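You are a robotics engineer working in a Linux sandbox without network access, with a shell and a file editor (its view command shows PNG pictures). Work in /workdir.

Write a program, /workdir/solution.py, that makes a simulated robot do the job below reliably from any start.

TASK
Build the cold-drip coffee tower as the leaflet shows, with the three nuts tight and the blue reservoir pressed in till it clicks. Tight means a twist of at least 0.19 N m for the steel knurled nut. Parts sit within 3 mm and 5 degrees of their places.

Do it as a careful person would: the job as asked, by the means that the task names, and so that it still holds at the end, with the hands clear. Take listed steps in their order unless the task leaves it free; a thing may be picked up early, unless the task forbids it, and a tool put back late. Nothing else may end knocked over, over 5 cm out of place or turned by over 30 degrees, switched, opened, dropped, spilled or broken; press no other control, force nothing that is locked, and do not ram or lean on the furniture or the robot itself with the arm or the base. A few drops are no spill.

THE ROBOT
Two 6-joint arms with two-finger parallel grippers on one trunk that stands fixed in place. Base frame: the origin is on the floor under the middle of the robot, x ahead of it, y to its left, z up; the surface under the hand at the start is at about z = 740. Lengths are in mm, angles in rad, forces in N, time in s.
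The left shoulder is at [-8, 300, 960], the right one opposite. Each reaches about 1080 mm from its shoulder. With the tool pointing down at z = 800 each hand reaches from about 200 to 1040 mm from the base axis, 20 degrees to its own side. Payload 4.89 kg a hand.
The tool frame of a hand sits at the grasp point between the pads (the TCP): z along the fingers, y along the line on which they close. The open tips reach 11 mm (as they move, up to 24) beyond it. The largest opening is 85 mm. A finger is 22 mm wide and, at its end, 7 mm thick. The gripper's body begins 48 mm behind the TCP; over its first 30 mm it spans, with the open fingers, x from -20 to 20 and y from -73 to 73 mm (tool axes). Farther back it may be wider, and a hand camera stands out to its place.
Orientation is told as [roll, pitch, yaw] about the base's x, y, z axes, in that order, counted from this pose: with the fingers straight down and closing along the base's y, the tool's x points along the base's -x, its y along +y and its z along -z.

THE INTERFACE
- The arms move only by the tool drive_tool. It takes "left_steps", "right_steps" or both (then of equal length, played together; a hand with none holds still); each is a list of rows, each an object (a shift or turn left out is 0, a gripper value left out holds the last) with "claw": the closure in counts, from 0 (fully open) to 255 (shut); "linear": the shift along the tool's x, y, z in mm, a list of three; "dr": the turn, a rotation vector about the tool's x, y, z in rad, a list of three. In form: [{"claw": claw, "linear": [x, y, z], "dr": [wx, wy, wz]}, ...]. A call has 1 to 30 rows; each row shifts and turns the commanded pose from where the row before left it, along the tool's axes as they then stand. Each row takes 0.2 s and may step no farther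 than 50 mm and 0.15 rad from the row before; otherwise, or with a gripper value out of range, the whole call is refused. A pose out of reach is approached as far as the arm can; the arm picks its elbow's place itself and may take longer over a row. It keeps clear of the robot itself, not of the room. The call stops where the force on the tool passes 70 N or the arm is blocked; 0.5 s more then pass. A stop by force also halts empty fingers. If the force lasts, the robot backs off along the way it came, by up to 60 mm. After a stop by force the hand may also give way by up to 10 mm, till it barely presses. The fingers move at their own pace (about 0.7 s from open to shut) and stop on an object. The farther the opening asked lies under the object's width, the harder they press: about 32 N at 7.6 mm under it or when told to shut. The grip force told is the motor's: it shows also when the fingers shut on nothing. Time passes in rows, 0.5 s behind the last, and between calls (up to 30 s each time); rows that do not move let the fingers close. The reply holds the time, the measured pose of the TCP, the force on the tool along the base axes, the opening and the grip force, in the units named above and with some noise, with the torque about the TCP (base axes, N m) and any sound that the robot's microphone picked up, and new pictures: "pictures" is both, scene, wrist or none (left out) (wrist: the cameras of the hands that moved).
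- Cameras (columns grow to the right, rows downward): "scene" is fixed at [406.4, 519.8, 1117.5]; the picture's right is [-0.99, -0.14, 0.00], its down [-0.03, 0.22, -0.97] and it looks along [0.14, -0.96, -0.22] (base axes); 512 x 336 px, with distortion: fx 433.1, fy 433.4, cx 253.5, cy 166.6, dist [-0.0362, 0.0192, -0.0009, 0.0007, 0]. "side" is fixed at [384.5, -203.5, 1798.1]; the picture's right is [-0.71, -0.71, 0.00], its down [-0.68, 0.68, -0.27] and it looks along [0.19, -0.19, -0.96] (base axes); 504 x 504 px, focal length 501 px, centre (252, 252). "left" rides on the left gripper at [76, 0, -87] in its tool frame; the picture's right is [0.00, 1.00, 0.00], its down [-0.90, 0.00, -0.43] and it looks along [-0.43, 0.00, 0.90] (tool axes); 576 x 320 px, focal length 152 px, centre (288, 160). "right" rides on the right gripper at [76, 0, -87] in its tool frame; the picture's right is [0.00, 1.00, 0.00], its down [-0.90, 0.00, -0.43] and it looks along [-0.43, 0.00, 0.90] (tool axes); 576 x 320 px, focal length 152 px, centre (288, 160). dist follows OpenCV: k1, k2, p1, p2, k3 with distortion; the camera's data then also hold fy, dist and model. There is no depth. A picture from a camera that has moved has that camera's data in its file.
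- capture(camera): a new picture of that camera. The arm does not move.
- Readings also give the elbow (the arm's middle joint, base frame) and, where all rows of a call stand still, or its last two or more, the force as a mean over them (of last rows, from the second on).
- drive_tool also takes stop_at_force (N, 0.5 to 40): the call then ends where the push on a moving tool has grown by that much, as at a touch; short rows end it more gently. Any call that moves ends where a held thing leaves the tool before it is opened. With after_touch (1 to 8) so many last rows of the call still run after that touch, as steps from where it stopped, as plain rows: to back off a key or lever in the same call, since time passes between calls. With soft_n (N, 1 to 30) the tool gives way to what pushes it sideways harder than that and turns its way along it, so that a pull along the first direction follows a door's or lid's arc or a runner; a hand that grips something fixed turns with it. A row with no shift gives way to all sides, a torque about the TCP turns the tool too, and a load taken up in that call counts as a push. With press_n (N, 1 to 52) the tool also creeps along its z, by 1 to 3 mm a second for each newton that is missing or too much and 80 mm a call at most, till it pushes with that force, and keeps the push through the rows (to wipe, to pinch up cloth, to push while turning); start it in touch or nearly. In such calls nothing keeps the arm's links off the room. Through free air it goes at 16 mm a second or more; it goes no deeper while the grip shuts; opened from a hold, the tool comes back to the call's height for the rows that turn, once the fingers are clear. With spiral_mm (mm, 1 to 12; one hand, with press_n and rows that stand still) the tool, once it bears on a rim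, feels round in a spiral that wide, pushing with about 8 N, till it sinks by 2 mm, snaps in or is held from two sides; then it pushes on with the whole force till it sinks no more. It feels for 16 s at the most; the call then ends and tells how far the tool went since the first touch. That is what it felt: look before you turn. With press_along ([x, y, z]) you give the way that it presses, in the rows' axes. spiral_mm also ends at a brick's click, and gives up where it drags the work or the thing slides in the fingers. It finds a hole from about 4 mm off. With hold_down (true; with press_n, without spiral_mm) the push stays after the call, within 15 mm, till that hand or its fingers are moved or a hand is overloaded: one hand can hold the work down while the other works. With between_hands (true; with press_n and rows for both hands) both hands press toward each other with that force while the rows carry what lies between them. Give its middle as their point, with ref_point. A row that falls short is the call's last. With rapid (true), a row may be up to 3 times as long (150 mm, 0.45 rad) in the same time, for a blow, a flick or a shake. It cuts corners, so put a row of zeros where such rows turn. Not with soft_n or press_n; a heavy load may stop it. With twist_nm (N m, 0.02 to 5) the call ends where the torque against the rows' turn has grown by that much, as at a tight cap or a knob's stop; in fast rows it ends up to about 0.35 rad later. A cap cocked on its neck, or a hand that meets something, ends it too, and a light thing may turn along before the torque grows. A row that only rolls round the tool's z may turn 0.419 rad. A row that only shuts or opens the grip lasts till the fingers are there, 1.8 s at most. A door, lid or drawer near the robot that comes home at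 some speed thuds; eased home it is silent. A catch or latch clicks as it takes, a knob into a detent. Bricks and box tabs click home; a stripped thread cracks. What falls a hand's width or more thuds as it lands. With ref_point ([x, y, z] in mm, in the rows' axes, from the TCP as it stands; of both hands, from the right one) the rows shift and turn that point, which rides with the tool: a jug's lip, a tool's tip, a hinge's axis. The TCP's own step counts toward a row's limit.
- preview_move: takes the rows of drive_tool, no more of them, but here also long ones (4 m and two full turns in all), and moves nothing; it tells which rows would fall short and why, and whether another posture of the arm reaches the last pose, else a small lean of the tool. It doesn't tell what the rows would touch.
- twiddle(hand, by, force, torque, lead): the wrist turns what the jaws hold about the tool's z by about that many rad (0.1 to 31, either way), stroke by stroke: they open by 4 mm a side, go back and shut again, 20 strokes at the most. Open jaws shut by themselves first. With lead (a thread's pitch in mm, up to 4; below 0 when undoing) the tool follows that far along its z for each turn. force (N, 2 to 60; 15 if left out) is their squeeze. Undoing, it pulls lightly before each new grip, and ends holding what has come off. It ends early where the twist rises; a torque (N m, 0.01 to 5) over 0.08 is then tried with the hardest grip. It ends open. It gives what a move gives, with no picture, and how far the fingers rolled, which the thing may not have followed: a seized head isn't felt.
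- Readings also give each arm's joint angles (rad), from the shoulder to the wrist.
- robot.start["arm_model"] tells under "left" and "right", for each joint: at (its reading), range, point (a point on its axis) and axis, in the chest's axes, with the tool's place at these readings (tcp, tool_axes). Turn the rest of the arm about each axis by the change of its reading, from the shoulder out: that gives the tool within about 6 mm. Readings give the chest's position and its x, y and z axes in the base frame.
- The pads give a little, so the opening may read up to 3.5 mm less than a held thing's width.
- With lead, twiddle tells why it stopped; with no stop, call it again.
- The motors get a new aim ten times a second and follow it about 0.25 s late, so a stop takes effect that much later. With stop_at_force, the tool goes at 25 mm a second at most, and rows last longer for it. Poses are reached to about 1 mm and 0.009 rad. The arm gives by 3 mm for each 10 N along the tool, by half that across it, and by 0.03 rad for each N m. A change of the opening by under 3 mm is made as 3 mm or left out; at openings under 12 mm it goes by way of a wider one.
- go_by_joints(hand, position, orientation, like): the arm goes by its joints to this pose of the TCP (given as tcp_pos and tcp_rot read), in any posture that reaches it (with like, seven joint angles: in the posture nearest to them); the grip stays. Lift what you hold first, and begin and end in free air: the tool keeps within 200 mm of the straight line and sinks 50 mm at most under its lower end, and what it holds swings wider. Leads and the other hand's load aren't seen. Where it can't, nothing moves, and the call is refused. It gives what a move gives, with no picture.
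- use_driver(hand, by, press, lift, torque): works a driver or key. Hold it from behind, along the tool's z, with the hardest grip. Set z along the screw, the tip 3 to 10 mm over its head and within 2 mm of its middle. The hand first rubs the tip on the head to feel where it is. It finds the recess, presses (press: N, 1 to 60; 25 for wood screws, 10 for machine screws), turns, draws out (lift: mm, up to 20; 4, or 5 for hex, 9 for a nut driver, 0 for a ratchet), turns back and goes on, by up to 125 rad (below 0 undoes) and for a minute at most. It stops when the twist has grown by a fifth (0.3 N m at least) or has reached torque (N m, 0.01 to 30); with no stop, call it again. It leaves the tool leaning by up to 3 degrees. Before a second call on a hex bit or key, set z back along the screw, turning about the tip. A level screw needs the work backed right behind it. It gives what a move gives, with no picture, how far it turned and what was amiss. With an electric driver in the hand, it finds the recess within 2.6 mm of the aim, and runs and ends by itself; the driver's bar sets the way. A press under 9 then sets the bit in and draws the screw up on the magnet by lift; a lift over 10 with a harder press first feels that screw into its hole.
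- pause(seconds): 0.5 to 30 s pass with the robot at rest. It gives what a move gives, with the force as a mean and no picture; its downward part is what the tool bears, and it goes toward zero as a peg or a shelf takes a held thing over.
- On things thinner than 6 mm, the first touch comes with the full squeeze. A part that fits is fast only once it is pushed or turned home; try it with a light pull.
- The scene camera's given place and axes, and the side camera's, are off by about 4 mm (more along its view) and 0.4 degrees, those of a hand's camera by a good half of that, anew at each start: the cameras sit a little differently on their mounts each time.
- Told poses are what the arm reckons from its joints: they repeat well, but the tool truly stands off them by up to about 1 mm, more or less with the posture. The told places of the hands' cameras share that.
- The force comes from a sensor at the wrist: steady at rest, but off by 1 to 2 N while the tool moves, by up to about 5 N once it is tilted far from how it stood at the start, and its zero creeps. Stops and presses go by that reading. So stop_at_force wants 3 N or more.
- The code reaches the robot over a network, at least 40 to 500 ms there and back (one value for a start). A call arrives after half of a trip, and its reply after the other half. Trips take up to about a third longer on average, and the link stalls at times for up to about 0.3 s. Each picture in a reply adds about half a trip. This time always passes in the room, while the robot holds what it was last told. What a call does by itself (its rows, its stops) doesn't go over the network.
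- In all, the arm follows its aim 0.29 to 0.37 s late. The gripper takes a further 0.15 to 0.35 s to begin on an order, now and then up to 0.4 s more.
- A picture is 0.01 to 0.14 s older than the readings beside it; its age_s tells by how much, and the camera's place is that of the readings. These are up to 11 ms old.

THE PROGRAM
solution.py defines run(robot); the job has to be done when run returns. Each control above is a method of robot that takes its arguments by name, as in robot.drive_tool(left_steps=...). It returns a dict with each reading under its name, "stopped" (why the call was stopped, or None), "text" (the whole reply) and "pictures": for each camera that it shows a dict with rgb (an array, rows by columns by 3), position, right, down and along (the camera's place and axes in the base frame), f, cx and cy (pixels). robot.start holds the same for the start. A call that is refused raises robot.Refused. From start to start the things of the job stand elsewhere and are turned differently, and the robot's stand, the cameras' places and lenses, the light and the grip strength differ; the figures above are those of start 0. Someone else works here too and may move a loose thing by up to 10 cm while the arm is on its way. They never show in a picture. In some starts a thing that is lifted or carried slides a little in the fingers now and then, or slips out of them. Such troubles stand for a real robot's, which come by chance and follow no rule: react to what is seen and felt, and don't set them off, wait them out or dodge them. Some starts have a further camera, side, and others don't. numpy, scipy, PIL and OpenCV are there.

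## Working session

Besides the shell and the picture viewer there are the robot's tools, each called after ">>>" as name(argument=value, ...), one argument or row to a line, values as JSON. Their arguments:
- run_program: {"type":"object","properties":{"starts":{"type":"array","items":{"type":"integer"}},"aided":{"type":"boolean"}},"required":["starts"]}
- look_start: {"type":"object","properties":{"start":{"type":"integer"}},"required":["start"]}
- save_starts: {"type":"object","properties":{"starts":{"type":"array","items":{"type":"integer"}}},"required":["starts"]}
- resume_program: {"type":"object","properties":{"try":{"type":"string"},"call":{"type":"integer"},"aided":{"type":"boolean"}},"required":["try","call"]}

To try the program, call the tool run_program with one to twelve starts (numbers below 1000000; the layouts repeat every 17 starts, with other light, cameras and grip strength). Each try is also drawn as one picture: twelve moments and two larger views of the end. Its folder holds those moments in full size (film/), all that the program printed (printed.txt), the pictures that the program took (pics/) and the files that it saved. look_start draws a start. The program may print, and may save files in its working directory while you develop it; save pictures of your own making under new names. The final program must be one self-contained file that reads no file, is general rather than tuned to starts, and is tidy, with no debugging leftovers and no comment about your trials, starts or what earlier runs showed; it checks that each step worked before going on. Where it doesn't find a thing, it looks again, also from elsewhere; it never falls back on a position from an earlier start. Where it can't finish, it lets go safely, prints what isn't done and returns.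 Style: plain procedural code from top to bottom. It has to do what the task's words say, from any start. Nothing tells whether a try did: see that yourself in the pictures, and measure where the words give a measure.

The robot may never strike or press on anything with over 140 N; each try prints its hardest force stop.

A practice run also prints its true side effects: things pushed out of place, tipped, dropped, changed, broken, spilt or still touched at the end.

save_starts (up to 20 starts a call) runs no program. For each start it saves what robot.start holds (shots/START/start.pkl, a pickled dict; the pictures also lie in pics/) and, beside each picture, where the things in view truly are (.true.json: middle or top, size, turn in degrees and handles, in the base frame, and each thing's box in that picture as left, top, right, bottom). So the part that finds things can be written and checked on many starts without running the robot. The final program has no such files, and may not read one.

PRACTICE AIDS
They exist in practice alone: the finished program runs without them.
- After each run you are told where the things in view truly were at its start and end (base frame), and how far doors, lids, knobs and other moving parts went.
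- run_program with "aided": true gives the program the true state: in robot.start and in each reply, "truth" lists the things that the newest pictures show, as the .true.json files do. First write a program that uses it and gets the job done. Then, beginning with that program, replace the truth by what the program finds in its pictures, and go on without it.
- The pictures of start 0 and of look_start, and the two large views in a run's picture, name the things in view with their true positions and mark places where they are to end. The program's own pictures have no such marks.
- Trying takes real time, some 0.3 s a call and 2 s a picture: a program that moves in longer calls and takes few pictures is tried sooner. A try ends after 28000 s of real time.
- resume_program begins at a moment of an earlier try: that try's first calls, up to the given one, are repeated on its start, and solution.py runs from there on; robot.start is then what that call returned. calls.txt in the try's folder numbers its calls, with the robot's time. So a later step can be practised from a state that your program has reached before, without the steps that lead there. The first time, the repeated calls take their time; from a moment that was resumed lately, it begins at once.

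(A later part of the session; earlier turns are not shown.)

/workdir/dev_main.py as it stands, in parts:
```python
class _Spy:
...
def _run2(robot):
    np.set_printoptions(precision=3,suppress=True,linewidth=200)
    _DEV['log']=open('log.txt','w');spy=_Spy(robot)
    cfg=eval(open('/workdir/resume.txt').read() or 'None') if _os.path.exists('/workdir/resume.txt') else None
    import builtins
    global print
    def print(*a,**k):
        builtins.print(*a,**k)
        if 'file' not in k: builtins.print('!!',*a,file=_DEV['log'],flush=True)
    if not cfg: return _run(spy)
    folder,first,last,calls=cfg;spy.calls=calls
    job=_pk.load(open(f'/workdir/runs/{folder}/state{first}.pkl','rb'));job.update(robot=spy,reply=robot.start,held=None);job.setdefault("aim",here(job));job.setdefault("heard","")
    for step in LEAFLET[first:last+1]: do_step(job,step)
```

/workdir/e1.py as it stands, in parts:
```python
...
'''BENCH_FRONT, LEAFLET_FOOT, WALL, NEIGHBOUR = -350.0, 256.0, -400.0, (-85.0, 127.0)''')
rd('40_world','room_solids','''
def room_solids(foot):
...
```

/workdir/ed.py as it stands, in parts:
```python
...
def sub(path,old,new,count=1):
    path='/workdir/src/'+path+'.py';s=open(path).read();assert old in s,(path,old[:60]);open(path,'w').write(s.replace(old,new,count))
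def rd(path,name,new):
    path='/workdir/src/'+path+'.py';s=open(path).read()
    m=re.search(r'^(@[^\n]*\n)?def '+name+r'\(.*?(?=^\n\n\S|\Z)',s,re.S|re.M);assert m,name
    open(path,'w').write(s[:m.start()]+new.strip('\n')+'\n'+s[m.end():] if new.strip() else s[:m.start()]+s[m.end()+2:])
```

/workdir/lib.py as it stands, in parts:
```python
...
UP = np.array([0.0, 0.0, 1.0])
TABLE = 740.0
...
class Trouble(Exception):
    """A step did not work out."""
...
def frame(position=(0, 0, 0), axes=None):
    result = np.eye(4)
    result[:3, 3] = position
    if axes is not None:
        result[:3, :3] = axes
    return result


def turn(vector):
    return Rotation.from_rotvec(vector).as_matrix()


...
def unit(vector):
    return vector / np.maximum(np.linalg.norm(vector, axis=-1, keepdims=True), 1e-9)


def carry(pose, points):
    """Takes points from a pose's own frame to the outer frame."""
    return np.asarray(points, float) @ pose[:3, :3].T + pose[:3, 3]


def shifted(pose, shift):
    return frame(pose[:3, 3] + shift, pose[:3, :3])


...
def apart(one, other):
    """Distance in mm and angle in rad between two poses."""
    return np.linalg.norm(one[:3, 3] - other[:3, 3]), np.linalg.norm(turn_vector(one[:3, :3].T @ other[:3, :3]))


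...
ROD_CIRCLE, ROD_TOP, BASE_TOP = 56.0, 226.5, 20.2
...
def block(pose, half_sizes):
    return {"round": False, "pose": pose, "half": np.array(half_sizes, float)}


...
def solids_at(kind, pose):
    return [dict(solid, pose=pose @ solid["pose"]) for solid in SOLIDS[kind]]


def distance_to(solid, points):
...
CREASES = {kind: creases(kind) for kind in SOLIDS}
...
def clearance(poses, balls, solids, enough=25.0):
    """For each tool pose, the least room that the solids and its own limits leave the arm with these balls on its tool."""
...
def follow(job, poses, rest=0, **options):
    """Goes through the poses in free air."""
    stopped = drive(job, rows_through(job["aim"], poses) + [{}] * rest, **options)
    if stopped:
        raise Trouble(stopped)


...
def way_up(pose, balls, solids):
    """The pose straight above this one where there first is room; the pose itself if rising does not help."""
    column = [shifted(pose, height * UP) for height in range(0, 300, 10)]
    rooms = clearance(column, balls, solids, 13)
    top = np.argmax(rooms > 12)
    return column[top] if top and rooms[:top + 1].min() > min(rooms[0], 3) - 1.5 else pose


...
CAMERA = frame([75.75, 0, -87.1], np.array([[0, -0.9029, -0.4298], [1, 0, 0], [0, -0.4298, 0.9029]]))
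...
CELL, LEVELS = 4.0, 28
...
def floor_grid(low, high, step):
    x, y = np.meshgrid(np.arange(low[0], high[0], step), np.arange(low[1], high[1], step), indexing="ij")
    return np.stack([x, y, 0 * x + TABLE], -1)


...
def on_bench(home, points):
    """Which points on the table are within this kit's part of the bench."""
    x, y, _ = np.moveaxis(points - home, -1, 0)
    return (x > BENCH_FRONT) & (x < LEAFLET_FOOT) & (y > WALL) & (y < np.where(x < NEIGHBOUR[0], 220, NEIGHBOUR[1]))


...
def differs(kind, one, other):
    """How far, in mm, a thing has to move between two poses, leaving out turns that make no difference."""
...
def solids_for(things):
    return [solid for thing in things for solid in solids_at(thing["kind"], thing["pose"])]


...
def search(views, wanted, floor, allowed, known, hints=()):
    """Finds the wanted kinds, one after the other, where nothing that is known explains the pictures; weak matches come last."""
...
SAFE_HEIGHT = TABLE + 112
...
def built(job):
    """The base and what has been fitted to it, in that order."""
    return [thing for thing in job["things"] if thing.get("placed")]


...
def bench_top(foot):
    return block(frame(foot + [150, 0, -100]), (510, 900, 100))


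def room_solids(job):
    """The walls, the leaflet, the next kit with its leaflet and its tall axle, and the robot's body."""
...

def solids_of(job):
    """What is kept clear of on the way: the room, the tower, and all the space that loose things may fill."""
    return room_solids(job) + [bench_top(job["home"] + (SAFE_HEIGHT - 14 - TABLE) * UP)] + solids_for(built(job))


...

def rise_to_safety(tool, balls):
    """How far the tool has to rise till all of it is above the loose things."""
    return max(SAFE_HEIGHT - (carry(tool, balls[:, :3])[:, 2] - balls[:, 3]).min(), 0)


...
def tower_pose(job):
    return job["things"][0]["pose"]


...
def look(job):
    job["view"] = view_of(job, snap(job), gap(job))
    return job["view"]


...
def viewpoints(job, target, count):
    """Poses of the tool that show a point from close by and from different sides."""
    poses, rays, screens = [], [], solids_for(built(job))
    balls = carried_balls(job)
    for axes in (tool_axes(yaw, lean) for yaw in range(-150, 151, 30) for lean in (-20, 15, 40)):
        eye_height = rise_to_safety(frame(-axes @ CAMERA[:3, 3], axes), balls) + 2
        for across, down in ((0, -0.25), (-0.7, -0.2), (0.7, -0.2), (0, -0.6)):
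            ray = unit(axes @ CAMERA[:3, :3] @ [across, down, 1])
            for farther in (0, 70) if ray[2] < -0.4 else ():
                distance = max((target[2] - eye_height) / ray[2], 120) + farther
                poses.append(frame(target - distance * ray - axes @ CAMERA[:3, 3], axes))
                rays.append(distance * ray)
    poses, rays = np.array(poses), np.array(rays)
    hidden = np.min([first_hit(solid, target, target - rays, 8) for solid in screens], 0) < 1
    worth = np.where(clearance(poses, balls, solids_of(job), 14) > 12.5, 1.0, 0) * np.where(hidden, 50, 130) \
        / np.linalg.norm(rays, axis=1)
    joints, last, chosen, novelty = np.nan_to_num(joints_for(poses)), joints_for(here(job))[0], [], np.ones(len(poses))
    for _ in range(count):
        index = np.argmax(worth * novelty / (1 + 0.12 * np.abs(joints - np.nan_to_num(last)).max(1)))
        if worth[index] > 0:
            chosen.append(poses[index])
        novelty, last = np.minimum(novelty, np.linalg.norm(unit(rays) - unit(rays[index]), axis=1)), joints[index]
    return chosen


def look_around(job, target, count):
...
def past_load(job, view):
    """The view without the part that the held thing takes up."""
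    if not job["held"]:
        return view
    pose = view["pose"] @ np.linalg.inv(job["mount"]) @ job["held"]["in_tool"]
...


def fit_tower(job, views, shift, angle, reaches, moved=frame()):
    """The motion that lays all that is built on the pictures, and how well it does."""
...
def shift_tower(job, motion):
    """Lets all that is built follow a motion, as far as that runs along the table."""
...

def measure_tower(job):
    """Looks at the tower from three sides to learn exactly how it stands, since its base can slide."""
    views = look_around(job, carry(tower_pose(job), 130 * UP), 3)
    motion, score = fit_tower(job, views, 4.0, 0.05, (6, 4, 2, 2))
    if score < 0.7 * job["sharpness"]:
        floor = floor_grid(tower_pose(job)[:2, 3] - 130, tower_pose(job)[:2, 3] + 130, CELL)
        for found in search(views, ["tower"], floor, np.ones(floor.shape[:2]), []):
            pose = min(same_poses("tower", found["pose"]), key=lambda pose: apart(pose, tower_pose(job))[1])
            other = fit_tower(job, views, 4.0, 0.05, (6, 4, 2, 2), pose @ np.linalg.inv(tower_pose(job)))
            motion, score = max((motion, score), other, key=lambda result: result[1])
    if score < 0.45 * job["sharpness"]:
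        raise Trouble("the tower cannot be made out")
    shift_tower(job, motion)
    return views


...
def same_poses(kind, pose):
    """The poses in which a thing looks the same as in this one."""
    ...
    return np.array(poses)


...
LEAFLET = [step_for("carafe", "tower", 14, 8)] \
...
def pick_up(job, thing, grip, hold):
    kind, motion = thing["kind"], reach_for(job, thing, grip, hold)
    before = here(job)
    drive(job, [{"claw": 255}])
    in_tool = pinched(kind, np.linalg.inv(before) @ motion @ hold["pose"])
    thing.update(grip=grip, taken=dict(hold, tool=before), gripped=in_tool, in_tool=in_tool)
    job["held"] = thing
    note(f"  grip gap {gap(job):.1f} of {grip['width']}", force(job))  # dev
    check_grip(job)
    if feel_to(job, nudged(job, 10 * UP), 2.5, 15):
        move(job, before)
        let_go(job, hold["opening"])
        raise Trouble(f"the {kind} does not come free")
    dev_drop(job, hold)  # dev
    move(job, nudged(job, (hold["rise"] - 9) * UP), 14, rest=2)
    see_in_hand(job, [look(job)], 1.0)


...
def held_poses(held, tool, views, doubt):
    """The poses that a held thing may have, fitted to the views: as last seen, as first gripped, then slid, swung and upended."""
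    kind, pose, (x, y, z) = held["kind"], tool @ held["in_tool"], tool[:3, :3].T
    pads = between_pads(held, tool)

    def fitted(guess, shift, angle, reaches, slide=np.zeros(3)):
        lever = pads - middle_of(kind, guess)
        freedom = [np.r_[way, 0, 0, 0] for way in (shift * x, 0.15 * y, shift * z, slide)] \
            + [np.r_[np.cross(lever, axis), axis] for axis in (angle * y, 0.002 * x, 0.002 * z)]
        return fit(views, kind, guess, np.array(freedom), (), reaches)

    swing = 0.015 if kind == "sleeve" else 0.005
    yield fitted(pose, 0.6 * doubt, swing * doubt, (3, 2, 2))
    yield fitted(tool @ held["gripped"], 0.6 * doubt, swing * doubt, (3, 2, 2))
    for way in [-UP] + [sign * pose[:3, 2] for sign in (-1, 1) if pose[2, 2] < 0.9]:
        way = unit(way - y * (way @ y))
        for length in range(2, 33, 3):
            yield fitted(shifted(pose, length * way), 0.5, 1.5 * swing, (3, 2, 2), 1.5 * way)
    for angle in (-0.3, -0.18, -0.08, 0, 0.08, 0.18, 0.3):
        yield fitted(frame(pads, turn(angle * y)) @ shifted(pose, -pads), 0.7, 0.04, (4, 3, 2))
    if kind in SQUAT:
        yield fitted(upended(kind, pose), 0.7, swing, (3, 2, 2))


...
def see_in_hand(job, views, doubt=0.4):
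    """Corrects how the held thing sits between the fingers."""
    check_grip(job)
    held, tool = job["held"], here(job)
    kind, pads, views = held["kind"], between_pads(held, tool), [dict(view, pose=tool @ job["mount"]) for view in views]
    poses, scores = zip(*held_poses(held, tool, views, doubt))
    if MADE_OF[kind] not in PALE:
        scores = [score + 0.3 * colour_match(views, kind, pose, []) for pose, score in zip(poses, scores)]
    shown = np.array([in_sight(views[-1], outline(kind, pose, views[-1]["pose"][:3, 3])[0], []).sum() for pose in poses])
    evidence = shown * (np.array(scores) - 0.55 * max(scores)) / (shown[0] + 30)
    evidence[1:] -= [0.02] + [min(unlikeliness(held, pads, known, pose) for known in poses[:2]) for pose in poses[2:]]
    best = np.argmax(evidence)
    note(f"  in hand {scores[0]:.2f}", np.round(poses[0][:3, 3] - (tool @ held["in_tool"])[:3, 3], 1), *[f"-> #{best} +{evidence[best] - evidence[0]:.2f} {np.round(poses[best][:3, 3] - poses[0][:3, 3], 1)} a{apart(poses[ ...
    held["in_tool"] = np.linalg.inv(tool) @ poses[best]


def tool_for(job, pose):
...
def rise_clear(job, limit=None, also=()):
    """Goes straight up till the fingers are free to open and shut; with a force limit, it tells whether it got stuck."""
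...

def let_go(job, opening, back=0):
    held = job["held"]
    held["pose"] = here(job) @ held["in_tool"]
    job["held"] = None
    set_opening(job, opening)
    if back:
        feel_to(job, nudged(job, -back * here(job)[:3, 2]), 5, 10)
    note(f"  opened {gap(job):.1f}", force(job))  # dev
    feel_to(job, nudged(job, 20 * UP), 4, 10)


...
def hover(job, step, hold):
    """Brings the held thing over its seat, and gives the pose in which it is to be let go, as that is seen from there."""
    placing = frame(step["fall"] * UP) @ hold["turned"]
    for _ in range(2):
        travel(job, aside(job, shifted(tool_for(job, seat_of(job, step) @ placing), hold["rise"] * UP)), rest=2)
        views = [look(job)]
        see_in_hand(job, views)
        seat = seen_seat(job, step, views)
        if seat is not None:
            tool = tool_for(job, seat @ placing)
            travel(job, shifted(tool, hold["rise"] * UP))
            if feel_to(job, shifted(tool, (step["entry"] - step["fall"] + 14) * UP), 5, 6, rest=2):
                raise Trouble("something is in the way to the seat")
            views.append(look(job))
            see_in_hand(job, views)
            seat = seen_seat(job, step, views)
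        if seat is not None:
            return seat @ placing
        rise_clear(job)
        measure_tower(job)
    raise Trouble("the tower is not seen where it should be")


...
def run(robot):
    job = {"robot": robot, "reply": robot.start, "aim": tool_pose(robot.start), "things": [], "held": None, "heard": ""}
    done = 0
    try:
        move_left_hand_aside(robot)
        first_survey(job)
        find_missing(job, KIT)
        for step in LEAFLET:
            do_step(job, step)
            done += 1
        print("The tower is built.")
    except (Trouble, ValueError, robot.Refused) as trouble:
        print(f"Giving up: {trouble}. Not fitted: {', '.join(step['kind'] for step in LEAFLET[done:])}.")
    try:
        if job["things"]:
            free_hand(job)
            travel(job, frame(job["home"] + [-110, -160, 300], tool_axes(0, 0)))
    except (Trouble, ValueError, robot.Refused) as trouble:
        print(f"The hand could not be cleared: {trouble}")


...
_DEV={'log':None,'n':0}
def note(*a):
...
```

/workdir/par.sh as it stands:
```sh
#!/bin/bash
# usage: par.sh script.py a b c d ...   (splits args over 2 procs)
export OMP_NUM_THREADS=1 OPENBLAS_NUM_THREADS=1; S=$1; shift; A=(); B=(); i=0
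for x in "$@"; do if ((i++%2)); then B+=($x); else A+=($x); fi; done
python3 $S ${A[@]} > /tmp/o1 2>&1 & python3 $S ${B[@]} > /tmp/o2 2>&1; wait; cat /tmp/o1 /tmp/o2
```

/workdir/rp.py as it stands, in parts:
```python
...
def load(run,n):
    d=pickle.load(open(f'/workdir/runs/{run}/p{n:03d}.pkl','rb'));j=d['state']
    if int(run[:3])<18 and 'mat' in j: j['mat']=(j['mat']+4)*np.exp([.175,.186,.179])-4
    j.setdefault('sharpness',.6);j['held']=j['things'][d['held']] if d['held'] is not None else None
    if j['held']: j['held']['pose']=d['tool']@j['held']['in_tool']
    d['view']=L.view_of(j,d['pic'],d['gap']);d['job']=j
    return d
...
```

```bash
cd /workdir && cat src/35_find.py; cat ttow.py; cat tsim.py | head -80
```

```text
# ---------------------------------------------------------------- finding things

# Brightness, redness and yellowness against the mat, as logarithms: their means, then the triangle of their spreads.
MATERIALS = {
    "mat": [-0.23, 0.011, -0.007, 0.19, -0.016, 0.010, -0.012, 0.004, 0.012],
    "pine": [-0.18, 0.086, 0.035, 0.14, -0.018, 0.013, -0.013, 0.006, 0.011],
    "wall": [-0.49, 0.062, -0.019, 0.19, -0.007, 0.016, -0.011, 0.018, 0.019],
    "walnut": [-1.05, 0.253, 0.120, 0.20, -0.046, 0.043, -0.059, 0.031, 0.037],
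    "sheen": [-0.68, 0.146, -0.002, 0.13, -0.028, 0.022, -0.024, 0.014, 0.016],
    "oak": [-0.83, 0.219, 0.303, 0.22, -0.014, 0.017, -0.035, 0.026, 0.032],
    "copper": [-1.33, 0.592, 0.630, 0.30, -0.100, 0.047, -0.207, 0.074, 0.083],
    "brass": [-1.18, 0.273, 0.998, 0.32, -0.065, 0.031, -0.271, 0.078, 0.195],
    "black": [-1.48, 0.031, -0.069, 0.28, -0.026, 0.026, -0.028, 0.021, 0.037],
    "blue": [-0.88, -0.279, -0.387, 0.17, 0.040, 0.060, 0.040, 0.040, 0.035],
    "glass": [-0.45, -0.058, -0.081, 0.13, 0.002, 0.027, 0.010, 0.020, 0.021],
    "white": [-0.12, -0.016, -0.075, 0.19, -0.015, 0.010, -0.012, 0.004, 0.013],
    "steel": [-0.53, 0.016, -0.064, 0.28, -0.034, 0.022, -0.045, 0.017, 0.023]}
MADE_OF = {"tower": "walnut", "bar": "oak", "rack": "oak", "reservoir": "blue", "spreader": "black", "dripper": "brass",
           "sleeve": "copper", "plate": "walnut", "cover": "walnut", "carafe": "glass", "cylinder": "glass",
           "filter": "white", "nut": "steel"}
FURNITURE = ("tower", "bar", "rack")
PALE = ("steel", "white", "glass")
CELL, LEVELS = 4.0, 28
LEAST_MATCH, GOOD_MATCH = 0.5, 0.7
# The bench, from where the base is set out: its front edge, the leaflet's foot, the wall and the next kit's near corner.
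BENCH_FRONT, LEAFLET_FOOT, WALL, NEIGHBOUR = -350.0, 256.0, -400.0, (-85.0, 127.0)


def floor_grid(low, high, step):
    x, y = np.meshgrid(np.arange(low[0], high[0], step), np.arange(low[1], high[1], step), indexing="ij")
    return np.stack([x, y, 0 * x + TABLE], -1)


def mat_colour(views, low, high):
    """The colour of the well-lit mat between two corners; most of what lies on it is darker."""
    points = floor_grid(low, high, 8).reshape(-1, 3)
    colours = np.concatenate([sample(view["rgb"], project(view, points))[in_sight(view, points, [])] for view in views])
    brighter = np.argsort(colours.sum(1))[int(0.55 * len(colours)):int(0.9 * len(colours))]
    return np.median(colours[brighter], 0)


def on_bench(home, points):
    """Which points on the table are within this kit's part of the bench."""
    x, y, _ = np.moveaxis(points - home, -1, 0)
    return (x > BENCH_FRONT) & (x < LEAFLET_FOOT) & (y > WALL) & (y < np.where(x < NEIGHBOUR[0], 220, NEIGHBOUR[1]))


def tell_materials(view, mat, home=None):
    """Adds to the view how likely each pixel is to show each material; pale ones are told only against the bench."""
    red, green, blue = np.log((view["rgb"] + 4) / (mat + 4)).transpose(2, 0, 1)
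    tint = np.stack([(red + green + blue) / 3, red - green, green - blue], -1)
    odds = {}
    for name, numbers in MATERIALS.items():
        spread = np.zeros((3, 3), np.float32)
        spread[np.tril_indices(3)] = numbers[3:]
        off = (tint - np.float32(numbers[:3])) @ np.linalg.inv(spread).T
        odds[name] = (1 + (off ** 2).sum(-1) / 5) ** -4 / np.linalg.det(spread)
    total = sum(odds.values()) + 1.5 * odds["mat"] + 0.05
    view["shows"] = {name: odds[name] / total for name in set(MADE_OF.values())}
    view["shows"]["steel"] += view["shows"]["white"]
    view["shows"]["walnut"] += odds["sheen"] / total
    if home is not None:
        pixels = np.stack(np.meshgrid(np.arange(tint.shape[1]), np.arange(tint.shape[0])), -1)
        rays = np.dstack([(pixels - view["middle"]) / view["f"], np.ones(tint.shape[:2])]) @ view["pose"][:3, :3].T
        eye = view["pose"][:3, 3]
        bench = on_bench(home, eye + rays * (TABLE - eye[2]) / np.minimum(rays[..., 2:], -1e-3))
        for name in PALE:
            view["shows"][name] *= bench


def body_points(kind):
    """Points spread through a kind of thing and through a skin of air round it."""
    corners = CREASES[kind][:, 0]
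    points = np.random.default_rng(0).uniform(corners.min(0) - 10, corners.max(0) + 10, (40000, 3))
    points = points[points[:, 2] < (30 if kind == "tower" else 100)]
    depth = np.min([distance_to(solid, points) for solid in SOLIDS[kind]], 0)
    return points[depth < -1.5][:110], points[(depth > 4) & (depth < 9)][:110]


BODIES = {kind: body_points(kind) for kind in SOLIDS}


def lowest(kind, pose):
    return carry(pose, CREASES[kind][:, 0])[:, 2].min()


def resting_tilts(kind):
    """The tilts at which a kind of thing can rest on a flat top."""
    if kind not in STEPS:
        return [0.0]
    profile = np.array([[side * radius, z] for radius, *ends in STEPS[kind] for z in ends for side in (-1, 1)], float)
    faces = ConvexHull(profile).equations
    tilts = np.unique(np.round(np.arccos(-faces[:, 1]), 3))
    return tilts[:2] if kind == "sleeve" else tilts


def resting_poses(kind):
    """The ways that a kind of thing can rest, with its middle over the origin."""
    period = 1 if kind in STEPS else 180 if kind in ("bar", "rack") else 120
    for tilt in list(resting_tilts(kind)) + ([1.05, 2.05] if kind in ("reservoir", "cylinder", "carafe") else []):
        for yaw in range(0, 360, 20) if np.sin(tilt) > 0.01 else range(0, period, 10):
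            pose = spun(frame(), yaw) @ frame(axes=turn([0, tilt, 0]))
            middle = middle_of(kind, pose)
            yield shifted(pose, [-middle[0], -middle[1], -lowest(kind, pose)])


def perches(kind):
    """Heights over the table at which its lowest point may be: on the table, a plate, the rack, the base or the bar."""
    if kind in FURNITURE:
        return [0]
    return [0, 12, 22, 26] + {"reservoir": [14], "carafe": [14], "dripper": [2]}.get(kind, [])


def material_volume(views, material, floor):
    """For each cell over the floor grid, how much the views that show it agree on this material."""
    cells = (floor[None] + CELL * (np.arange(LEVELS) + 0.5)[:, None, None, None] * UP).astype(np.float32)
    votes, voters = 0, 0
    for view in views:
        if "cells" not in view:
            view["cells"] = np.concatenate([project(view, level).astype(np.float32) for level in cells])
        free = view["free"].astype(np.float32)
        votes = votes + cv2.remap(view["shows"][material] * free, view["cells"], None, cv2.INTER_LINEAR)
        voters = voters + cv2.remap(free, view["cells"], None, cv2.INTER_LINEAR)
    return (votes / np.maximum(voters, 2)).reshape(cells.shape[:3])


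def guesses(kind, volume, floor, allowed, count):
    """The resting poses that best fill the volume with the thing and leave its skin of air empty."""
    margin, (rows, columns) = 36, allowed.shape
    padded = np.pad(volume, ((0, 12), (margin, margin), (margin, margin)))
    found = []
    for pose in resting_poses(kind):
        for perch in {height // 12 * 12 for height in perches(kind)}:
            fill = np.zeros(allowed.shape, np.float32)
            for points, weight in zip(BODIES[kind], (1.0, -0.8)):
                points = carry(pose, points) + perch * UP
                cells = np.floor(points[points[:, 2] > 0] / CELL + [0.5, 0.5, 0]).astype(int) + [margin, margin, 0]
                fill += weight / len(cells) * sum(padded[z, x:x + rows, y:y + columns] for x, y, z in cells)
            for _ in range(count + 1):
                x, y = np.unravel_index(np.argmax(fill * allowed), fill.shape)
                guess = shifted(pose, floor[x, y] + perch * UP)
                found.append((fill[x, y] + likeliness(kind, guess), guess))
                fill[max(x - 6, 0):x + 7, max(y - 6, 0):y + 7] = 0
    spots = []
    for fill, pose in sorted(found, key=lambda guess: -guess[0]):
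        middle = middle_of(kind, pose)
        spot = next((spot for spot in spots if np.linalg.norm((spot["middle"] - middle)[:2]) < 24), None)
        if spot is None and len(spots) < count + 2 and (len(spots) < count or fill > 0.4 * spots[count - 1]["fill"]):
            spots.append({"middle": middle, "fill": fill, "poses": [pose]})
        elif spot and fill > 0.75 * spot["fill"] and len(spot["poses"]) < (24 if count == 1 and spot is spots[0] else 8):
            spot["poses"].append(pose)
    return [pose for spot in spots for pose in spot["poses"]]


def rim_guesses(kind, views, floor, allowed, count, solids):
    """The places where the widest rim of a standing thing shows best, whatever its colour."""
    radius, _, top = max(STEPS[kind])
    points, votes, voters = floor_grid(floor[0, 0], floor[-1, -1] + 0.75 * CELL, CELL / 2), 0, 0
    for view in views:
        pixels = project(view, points + top * UP)
        slope = np.dot(np.stack(np.gradient(np.log(sample(view["rgb"], pixels).mean(-1) + 20)), -1), [1, 1j])
        weight = sample(view["free"], pixels, cv2.INTER_NEAREST) * (250 / np.linalg.norm(points - view["pose"][:3, 3], axis=-1)) ** 2
        votes, voters = votes + weight * slope ** 2 / (np.abs(slope) ** 2 + 0.03 ** 2), voters + weight
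    spokes = np.add.outer(np.arange(-32, 33, CELL / 2), 1j * np.arange(-32, 33, CELL / 2))
    rings = [np.exp(-0.3 * (np.abs(spokes) - size) ** 2) for size in [radius] + [r for r, z in MOUTHS.get(kind, []) if z == top]]
    pattern = sum(ring / ring.sum() for ring in rings) * np.exp(2j * np.angle(spokes))
    match = sum(cv2.filter2D(part(votes) / (voters + 0.7), -1, part(pattern).copy(), borderType=cv2.BORDER_CONSTANT)
                for part in (np.real, np.imag)) * np.kron(allowed, np.ones((2, 2)))
    for solid in solids:
        match *= distance_to(solid, points + 3 * UP) > radius / 2
    poses = []
    for _ in range(count + 2):
        x, y = np.unravel_index(np.argmax(match), match.shape)
        poses.append(frame(points[x, y]))
        match[max(x - 8, 0):x + 9, max(y - 8, 0):y + 9] = 0
    return poses


def middle_of(kind, pose):
    return carry(pose, BODIES[kind][0].mean(0) * UP)


def upended(kind, pose):
    return pose @ frame([0, 0, STEPS[kind][-1][2]], POINTING_DOWN)


def likeliness(kind, pose):
    """What speaks for a pose beforehand: things mostly stand the right way up, and tall ones seldom on their heads."""
    if pose[2, 2] < -0.9 and kind in STEPS:
        return 0.07 if kind == "nut" and pose[2, 2] < -0.999 else -0.1
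    return 0.1 if pose[2, 2] > 0.999 else 0.0


def differs(kind, one, other):
    """How far, in mm, a thing has to move between two poses, leaving out turns that make no difference."""
    if kind in STEPS:
        ends = np.outer([0, STEPS[kind][-1][2]], UP)
        rim = STEPS[kind][-1][0] * np.linalg.norm(one[:3, 2] - other[:3, 2])
        return max(np.linalg.norm(carry(one, ends) - carry(other, ends), axis=1).max(), rim)
    corners = CREASES[kind][::7, 0]
    turns = (0, 180) if kind in ("bar", "rack") else (0, 120, 240)
    return min(np.linalg.norm(carry(one, corners) - carry(spun(other, angle), corners), axis=1).max() for angle in turns)


def colour_match(views, kind, pose, screens):
    """How much more the thing's material shows inside its outline than just outside it; a pale one may not show at all."""
    inside, outside = [[0]], [[0]]
    for view in views:
        eye, shows = view["pose"][:3, 3], view["shows"][MADE_OF[kind]]
        points, _, ways = outline(kind, pose, eye)
        beside, off = on_silhouette(kind, pose, eye, points, ways)
        for values, spots in ((inside, carry(pose, BODIES[kind][0])), (outside, beside[off])):
            values.append(sample(shows, project(view, spots[in_sight(view, spots, screens)])))
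    inside, outside = np.concatenate(inside), np.concatenate(outside)
    return max(inside.sum() / (len(inside) + 10) - outside.mean(), 0 if MADE_OF[kind] in PALE else -1)


def at_rest(kind, pose):
    """The pose set exactly on the face and the perch that it nearly rests on; None if it is propped up."""
    tilt = np.arccos(np.clip(pose[2, 2], -1, 1))
    nearest = min(resting_tilts(kind), key=lambda resting: abs(resting - tilt))
    middle = middle_of(kind, pose)
    change = turn((nearest - tilt) * unit(np.cross(UP, pose[:3, 2])))
    level = frame(middle + change @ (pose[:3, 3] - middle), change @ pose[:3, :3])
    drop = min((lowest(kind, level) - TABLE - perch for perch in perches(kind)), key=abs)
    return shifted(level, -drop * UP) if abs(nearest - tilt) < 0.1 and abs(drop) < 3.5 else None


def best_views(views, kind, pose):
    body = carry(pose, BODIES[kind][0])
    worth = [in_sight(view, body, []).mean() / np.linalg.norm(view["pose"][:3, 3] - body[0]) for view in views]
    return [views[index] for index in np.argsort(worth)[:-7:-1]]


def locate(views, kind, guess, screens):
    """Fits a thing near the guess, at rest if that will do; gives its pose and how well it matches the pictures."""
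    views, rest, fits = best_views(views, kind, guess), at_rest(kind, guess), []
    if rest is not None:
        fits.append(fit(views, kind, rest, SLIDING, screens))
    if kind not in FURNITURE:
        pose, score = fit(views, kind, guess, TUMBLING, screens)
        rest = at_rest(kind, pose)
        if rest is None:
            doubt = 0.25 if abs(pose[2, 2]) > 0.98 else 0.06
            fits.append((pose, score - doubt - 0.05 * max(TABLE - 2 - lowest(kind, pose), 0)))
        elif not fits or differs(kind, rest, fits[0][0]) > 1.5:
            fits.append(fit(views, kind, rest, SLIDING, screens, (3, 2)))
    rated = [(pose, score + 0.5 * (colour_match(views, kind, pose, screens) + likeliness(kind, pose))) for pose, score in fits]
    return max(rated, key=lambda result: result[1])


def sharpened(views, kind, rough_poses, screens):
    """The guesses after a rough fit by material, without doubles."""
    poses = []
    for pose in rough_poses:
        standing = kind not in STEPS or abs(pose[2, 2]) > 0.999
        if MADE_OF[kind] not in PALE or not standing:
            pose = fit(best_views(views, kind, pose)[:4], kind, pose, SLIDING if standing else TUMBLING, screens,
                       (9, 9, 6, 4), MADE_OF[kind])[0]
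        if all(differs(kind, pose, other) > 5 for other in poses):
            poses.append(pose)
    return poses


def overlap(kind, pose, solids):
    """The share of a thing that would lie inside these solids."""
    body = BODIES[kind][0]
    body = carry(pose, body[body[:, 2] > SPIGOTS.get(kind, 0)])
    return np.mean(np.min([distance_to(solid, body) for solid in solids] + [np.ones(len(body))], 0) < 0)


def covered_by(view, kind, pose):
    """The pixels of a view that a thing takes up."""
    covered = np.zeros_like(view["open"])
    for solid in solids_at(kind, pose):
        section = ring(12) if solid["round"] else np.array([[1, 1, 0], [1, -1, 0], [-1, -1, 0], [-1, 1, 0]])
        corners = np.concatenate([section - UP, section + UP]) * (solid["half"] + 1.5)
        pixels = project(view, carry(solid["pose"], corners))
        if pixels.max() < 5000:
            cv2.fillConvexPoly(covered, cv2.convexHull(np.round(pixels).astype(np.int32)), 1)
    return covered


def blot_out(views, thing):
    """Marks a thing's pixels as explained; those of a flat one still count for whatever may stand on it."""
    kind = thing["kind"]
    for view in views:
        rest = 1 - covered_by(view, kind, thing["pose"])
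        if kind in FURNITURE or kind == "plate":
            for material in {MADE_OF[kind], "walnut"} | ({"steel"} if kind != "plate" else set()):
                view["shows"][material] = view["shows"][material] * rest
        else:
            view["free"] = view["free"] * rest


def solids_for(things):
    return [solid for thing in things for solid in solids_at(thing["kind"], thing["pose"])]


def in_holders(kind, things):
    """The poses in which the rack or the bar would hold a kind of thing."""
    holder, places, height = ("rack", RACK_PEGS, 12) if kind == "sleeve" else ("bar", BAR_HOLES, 26 - SPIGOTS.get(kind, 0))
    return [shifted(thing["pose"] @ place, height * UP) for thing in things for place in places
            if thing["kind"] == holder and (kind == "sleeve" or kind in SPIGOTS)]


def search(views, wanted, floor, allowed, known, hints=()):
    """Finds the wanted kinds, one after the other, where nothing that is known explains the pictures; weak matches come last."""
    views = [dict(view, free=view["open"], shows=dict(view["shows"])) for view in views]
    found, candidates, wanted = [], [], list(wanted)

    def accept(least):
        for thing in sorted(candidates, key=lambda thing: -thing["score"]):
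            if thing["kind"] in wanted and thing["score"] > least \
                    and overlap(thing["kind"], thing["pose"], solids_for(known + found)) < 0.05:
                found.append(thing)
                wanted.remove(thing["kind"])
                blot_out(views, thing)

    for thing in known:
        blot_out(views, thing)
    for kind in [kind for kind in MADE_OF if kind in wanted]:
        count, screens = wanted.count(kind), solids_for(known + found)
        volume = material_volume(views, MADE_OF[kind], floor)
        poses = sharpened(views, kind, guesses(kind, volume, floor, allowed, count), screens)
        poses += rim_guesses(kind, views, floor, allowed, count, screens) if MADE_OF[kind] in PALE else []
        poses += in_holders(kind, known + found) + [hint["pose"] for hint in hints if hint["kind"] == kind]
        for pose, score in (locate(views, kind, guess, screens) for guess in poses):
            candidates.append({"kind": kind, "pose": pose, "score": score})
        accept(GOOD_MATCH)
    accept(LEAST_MATCH)
    for thing in found: thing["all"] = [(c["pose"], c["score"]) for c in candidates if c["kind"] == thing["kind"]]  # dev
    return found
from rp import *
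import re
rng=np.random.default_rng(0)
for run in sys.argv[1:]:
    txt=open(f'runs/{run}/log.txt').read();n=int(re.search(r'pic (\d+)',txt).group(1))
    j=load(run,n)['job'];V=[L.view_of(j,pickle.load(open(f'runs/{run}/p{i:03d}.pkl','rb'))['pic'],85) for i in range(min(n,15))]
    ref=L.fit(V,'tower',L.tower_pose(j),L.SLIDING,(),(5,3,2,2))[1]
    m=re.findall(r'pic (\d+)\n  in hand[^\n]*\n  tower (\S+)',txt);sc=np.array([float(b) for a,b in m]);bad=[]
    for a,b in m[::4]:
        d=load(run,int(a));jj=d['job'];an=rng.uniform(0,6.3);L.shift_tower(jj,L.frame(rng.uniform(8,25)*np.array([np.cos(an),np.sin(an),0])))
        bad.append(L.fit_tower(jj,[d['view']],1.2,.01,(4,3,2))[1])
    if len(sc): print(run[2:],f'ref {ref:.2f} hover',np.percentile(sc,[0,50,100]).round(2),'displaced',np.percentile(bad,[0,50,100]).round(2))
from viz import *
import time
from lib import *
def layout(s):
    F=pickle.load(open(f'data/found{s}.pkl','rb'));th=[dict(kind=k,pose=p,score=1) for k,p in F];th[0]['placed']=True
    return {'things':th,'home':th[0]['pose'][:3,3].copy(),'held':None,'failed':[],'leaflet':pickle.load(open('data/leaf.pkl','rb'))[s]}
def place(job,step,x):
    forget(job,[x]);x.update(placed=True,pose=shifted(seat_of(job,step),(214-step['height'])*UP*(step['kind']=='nut')));job['things'].append(x)
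def solve(job,step,most=5):
    txt=''
    for _ in range(most):
        try: x,p,final=choose_move(job,step)
        except Trouble as e: return False,txt+' NONE'
        if p is None:
            try: a,b=plan_push(job,x)
            except Trouble: return False,txt+' NONE'
            w=unit(b[:3,3]-a[:3,3]);txt+=f" PUSH{np.degrees(np.arctan2(w[1],w[0])):.0f}/{np.degrees(np.arccos(-a[2,2])):.0f}"
            ends=carry(x['pose'],np.outer([0,STEPS[x['kind']][-1][2]],UP)) if x['kind'] in STEPS else None
            if x['kind']=='sleeve':
                ends=ends[np.argsort(ends@w)];ax=unit(ends[1]-ends[0]);near=ends[0]+45*w;d=near-ends[1];t=d@ax+np.sqrt(max(84**2-(d@d-(d@ax)**2),0))
                x['pose']=frame(near,axes_along(ends[1]+t*ax-near))
            else: x['pose']=shifted(x['pose'],40*w)
            continue
        txt+=f" {x['kind'][:3]}{'' if final else '>P'+('L' if p['put']['pose'][2,2]<.9 else '')} {p['grip']['lean']}:{p['take']['room']:.0f}/{p['put']['room']:.0f}"+('t' if p['take']['opening']-p['grip']['width']<9 else '')
        if final: place(job,step,x);return True,txt
        x['pose']=p['put']['pose']
    return False,txt+' LOOP'
if __name__=='__main__':
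  for s in map(int,sys.argv[1:]):
    job=layout(s);out='';t0=time.time()
    for step in LEAFLET:
        t=time.time();ok,txt=solve(job,step)
        if not ok or '>' in txt or 't' in txt.split(':')[-1] or time.time()-t>15 or int(txt.split(':')[-1].split('/')[0])<7: out+=' |'+txt+f' ({time.time()-t:.0f}s)'*(time.time()-t>15)+('' if ok else ' '+step['kind'].upper())
        if not ok: place(job,step,next(x for x in loose_parts(job) if x['kind']==step['kind']))
    print(s,f'{time.time()-t0:.0f}s',out,flush=True)
```

```bash
cd /workdir && cat > e8.py <<'E'
from ed import *
sub('60_act','''    for way in [-UP] + [sign * pose[:3, 2] for sign in (-1, 1) if pose[2, 2] < 0.9]:
        way = unit(way - y * (way @ y))
        for length in range(2, 33, 3):
            yield fitted(shifted(pose, length * way), 0.5, 1.5 * swing, (3, 2, 2), 1.5 * way)
''','''    pad_face = pads + np.array([across * x + along * z for across in range(-11, 12, 2) for along in range(-30, 9, 2)])
    for way in [-UP] + [sign * pose[:3, 2] for sign in (-1, 1) if pose[2, 2] < 0.9]:
        way = unit(way - y * (way @ y))
        for slid in (shifted(pose, length * way) for length in range(2, 70, 3)):
            if min(distance_to(solid, pad_face).min() for solid in solids_at(kind, slid)) < 1.5:
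                yield fitted(slid, 0.5, 1.5 * swing, (3, 2, 2), 1.5 * way)
''')
sub('60_act','''    """Corrects how the held thing sits between the fingers."""''','''    """Corrects how the held thing sits between the fingers, and tells how well it then matches the views."""''')
sub('60_act','''    held["in_tool"] = np.linalg.inv(tool) @ poses[best]
''','''    held["in_tool"] = np.linalg.inv(tool) @ poses[best]
    return scores[best]
''')
sub('60_act','''    see_in_hand(job, [look(job)], 1.0)
''','''    if see_in_hand(job, [look(job)], 1.0) < 0.45 * job["sharpness"] and len(job["failed"]) < 2:
        raise Trouble(f"the {kind} does not show between the fingers as it should")
''')
sub('40_world','''    return block(frame(foot + [150, 0, -100]), (510, 900, 100))''','''    return block(frame(foot + [150, 0, -400]), (510, 900, 400))''')
sub('40_world','''    return room_solids(job) + [bench_top(job["home"] + (SAFE_HEIGHT - 14 - TABLE) * UP)] + solids_for(built(job))''',
'''    return room_solids(job) + [bench_top(job["home"] + (SAFE_HEIGHT + job["higher"] - 14 - TABLE) * UP)] + solids_for(built(job))''')
sub('45_look','''        eye_height = rise_to_safety(frame(-axes @ CAMERA[:3, 3], axes), balls) + 2''','''        eye_height = rise_to_safety(frame(-axes @ CAMERA[:3, 3], axes), balls) + job["higher"] + 2''')
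rd('45_look','measure_tower','''def locate_tower(job, views, reach):
    """The motion that takes the tower to where the views show it, at most this far off, and how well they do."""
    motion, score = fit_tower(job, views, 4.0, 0.05, (6, 4, 2, 2))
    if score < 0.7 * job["sharpness"]:
        floor = floor_grid(tower_pose(job)[:2, 3] - reach, tower_pose(job)[:2, 3] + reach, CELL)
        for found in search([past_load(job, view) for view in views], ["tower"], floor, on_bench(job["home"], floor), []):
            pose = min(same_poses("tower", found["pose"]), key=lambda pose: apart(pose, tower_pose(job))[1])
            other = fit_tower(job, views, 4.0, 0.05, (6, 4, 2, 2), pose @ np.linalg.inv(tower_pose(job)))
            motion, score = max((motion, score), other, key=lambda result: result[1])
    return motion, score


def measure_tower(job):
    """Looks at the tower from three sides to learn exactly how it stands, since its base can slide."""
    views = look_around(job, carry(tower_pose(job), 130 * UP), 3)
    motion, score = locate_tower(job, views, 130)
    if score < 0.45 * job["sharpness"]:
        raise Trouble("the tower cannot be made out")
    shift_tower(job, motion)
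    return views
''')
sub('60_act','''def let_go(job, opening, back=0):''','''def find_tower_again(job):
    """Seeks the tower from so high up that it cannot be hit, wherever it may have been pushed."""
    top = max(carry(thing["pose"], CREASES[thing["kind"]][:, 0])[:, 2].max() for thing in built(job))
    job["higher"] = max(top, TABLE + ROD_TOP) + 35 - SAFE_HEIGHT
    rise_clear(job, 12)
    views = look_around(job, carry(tower_pose(job), 60 * UP), 3)
    job["higher"] = 0
    motion, score = locate_tower(job, views, 330)
    if score > 0.55 * job["sharpness"] and differs("tower", tower_pose(job), motion @ tower_pose(job)) > 3:
        shift_tower(job, motion)


def let_go(job, opening, back=0):''')
sub('60_act','''for height in range(0, 300, 10)]
    rooms = clearance(column, balls, solids_of(job) + list(also))''','''for height in range(0, 400, 10)]
    rooms = clearance(column, balls, solids_of(job) + list(also))''')
sub('60_act','''        rise_clear(job)
        measure_tower(job)
''','''        find_tower_again(job)
        measure_tower(job)
''')
sub('70_run','''"held": None, "heard": ""}''','''"held": None, "heard": "", "higher": 0}''')
E
python e8.py && grep -n "higher" src/*.py | cut -c1-170; cat ed.py
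```

```text
src/40_world.py:65:    return room_solids(job) + [bench_top(job["home"] + (SAFE_HEIGHT + job["higher"] - 14 - TABLE) * UP)] + solids_for(built(job))
src/45_look.py:52:        for higher in (0, 60, 140):
src/45_look.py:53:            goal = frame(job["home"] + [x, y, z + higher], tool_axes(yaw, lean))
src/45_look.py:112:        eye_height = rise_to_safety(frame(-axes @ CAMERA[:3, 3], axes), balls) + job["higher"] + 2
src/60_act.py:190:    job["higher"] = max(top, TABLE + ROD_TOP) + 35 - SAFE_HEIGHT
src/60_act.py:193:    job["higher"] = 0
src/70_run.py:171:    job = {"robot": robot, "reply": robot.start, "aim": tool_pose(robot.start), "things": [], "held": None, "heard": "", "higher": 0}
import re
def sub(path,old,new,count=1):
    path='/workdir/src/'+path+'.py';s=open(path).read();assert old in s,(path,old[:60]);open(path,'w').write(s.replace(old,new,count))
def rd(path,name,new):
    path='/workdir/src/'+path+'.py';s=open(path).read()
    m=re.search(r'^(@[^\n]*\n)?def '+name+r'\(.*?(?=^\n\n\S|\Z)',s,re.S|re.M);assert m,name
    open(path,'w').write(s[:m.start()]+new.strip('\n')+'\n'+s[m.end():] if new.strip() else s[:m.start()]+s[m.end()+2:])
```

```bash
cd /workdir && cat > e8.py <<'E'
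from ed import *
sub('40_world','''def solids_of(job):''','''def safe_height(job):
    """Above this height only the tower is met; while its place is in doubt, the hand keeps above it too."""
    if not job["tower_in_doubt"]:
        return SAFE_HEIGHT
    return max(carry(thing["pose"], CREASES[thing["kind"]][:, 0])[:, 2].max() for thing in built(job)) + 35


def solids_of(job):''')
sub('40_world','''(SAFE_HEIGHT + job["higher"] - 14 - TABLE)''','''(safe_height(job) - 14 - TABLE)''')
sub('40_world','''def rise_to_safety(tool, balls):
    """How far the tool has to rise till all of it is above the loose things."""
    return max(SAFE_HEIGHT - ''','''def rise_to_safety(tool, balls, height=SAFE_HEIGHT):
    """How far the tool has to rise till all of it is above the loose things."""
    return max(height - ''')
sub('45_look','''axes), balls) + job["higher"] + 2''','''axes), balls, safe_height(job)) + 2''')
sub('45_look','''        raise Trouble("the tower cannot be made out")''','''        job["tower_in_doubt"] = True
        raise Trouble("the tower cannot be made out")''')
rd('60_act','find_tower_again','''def find_tower_again(job):
    """Seeks the tower from so high up that it cannot be hit, wherever it may have been pushed."""
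    job["tower_in_doubt"] = True
    rise_clear(job, 12)
    motion, score = locate_tower(job, look_around(job, carry(tower_pose(job), 60 * UP), 3), 330)
    if score > 0.55 * job["sharpness"] and differs("tower", tower_pose(job), motion @ tower_pose(job)) > 3:
        shift_tower(job, motion)
    job["tower_in_doubt"] = False
''')
sub('20_move','''    if stopped:
        raise Trouble(stopped)''','''    if stopped:
        job["tower_in_doubt"] = True
        raise Trouble(stopped)''')
sub('70_run','''"held": None, "heard": "", "higher": 0}''','''"held": None, "heard": "",
           "tower_in_doubt": False}''')
sub('70_run','''        rise_clear(job, 12)
    if job["held"]:
        world''','''        rise_clear(job, 12)
    if job["tower_in_doubt"]:
        find_tower_again(job)
    if job["held"]:
        world''')
E
python e8.py; sed -i "s/j.setdefault('sharpness',.6);/j.setdefault('sharpness',.6);j.setdefault('tower_in_doubt',False);/" rp.py; sed -i "s/'held':None,'failed':\[\]/'held':None,'tower_in_doubt':False,'failed':[]/" tsim.py; sed -i 's/job.setdefault("heard","")/job.setdefault("heard","");job.setdefault("tower_in_doubt",False)/' dev_main.py; ./mk dev_main.py
cat > q.py <<'E'
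from rp import *
import time
np.set_printoptions(precision=2,suppress=True,linewidth=200)
L._DEV['log']=sys.stdout
for run,n in [('020_start39',12),('020_start39',13),('020_start39',17),('020_start39',20)]:
    d=load(run,n);j=d['job'];j['reply']={'right_finger_gap':d['gap']}
    L.here=lambda job,t=d['tool']:t
    t=time.time();print(n,L.see_in_hand(j,[d['view']],1.0),time.time()-t)
E
python q.py
```

```text
  in hand 0.23 [0.2 0.  0.2] -> #14 +0.06 [  0.3   0.1 -36.5] a0.00
12 0.4391107530974349 0.07636117935180664
  in hand 0.20 [0.2 0.  0. ] -> #15 +0.06 [ -0.1  -0.1 -41.3] a0.01
13 0.4035835611201854 0.07540774345397949
  in hand 0.19 [ 0.1  0.1 -0.1]
17 0.1936258608762303 0.07398653030395508
  in hand 0.17 [-0.2 -0.1  0.3]
20 0.1717006403228548 0.07954192161560059
```

```bash
cd /workdir && cp dev_main.py dev_lost.py && cat >> dev_lost.py <<'E'


_hover,_do2=hover,do_step
_rng=np.random.default_rng()
def _test(job,tag):
    keep=[t['pose'].copy() for t in built(job)];true=tower_pose(job).copy()
    a=_rng.uniform(0,6.3);r=_rng.uniform(15,160)
    shift_tower(job,frame(true[:3,3]+r*np.array([np.cos(a),np.sin(a),0]),turn(_rng.uniform(-.5,.5)*UP))@frame(-true[:3,3]))
    t0=job['reply']['time']
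    try: find_tower_again(job)
    finally:
        note('LOSTTEST',tag,round(r),'err',round(differs('tower',true,tower_pose(job)),1),'t',round(job['reply']['time']-t0))
        for t,p in zip(built(job),keep): t['pose']=p
def hover(job,step,hold):
    i=[s is step for s in LEAFLET].index(True)
    if _DEV['test'] and i in (0,4,9,16): _test(job,f'held{i}')
    return _hover(job,step,hold)
def do_step(job,step):
    i=[s is step for s in LEAFLET].index(True)
    _DEV.setdefault('test',job['home'][0]>750 or job['home'][1]<-270)
    _do2(job,step)
    if _DEV['test'] and i in (2,5,11,14,17): _test(job,f'free{i}')
E
./mk dev_lost.py; ./par.sh tsim.py 0 5 7 13 | cut -c1-300
```

```text
0 15s  | res>PL 70:10/10 pla 0:10/10 | nut>P 30:9/9 nut 0:10/10
7 14s  | spr>P 30:8/8 spr 0:10/7 | res 90:6/10
5 17s  | spr>P 30:8/8 spr 0:10/7 | nut 0:6/10 | res>PL 130:10/10 res 46:10/10
13 19s  | car>P 30:10/10 car 0:10/7 | cyl>P 30:10/10 cyl 0:10/10 | fil>P 15:10/10 fil 0:10/5 | nut>P 30:9/9 nut 0:10/10
```

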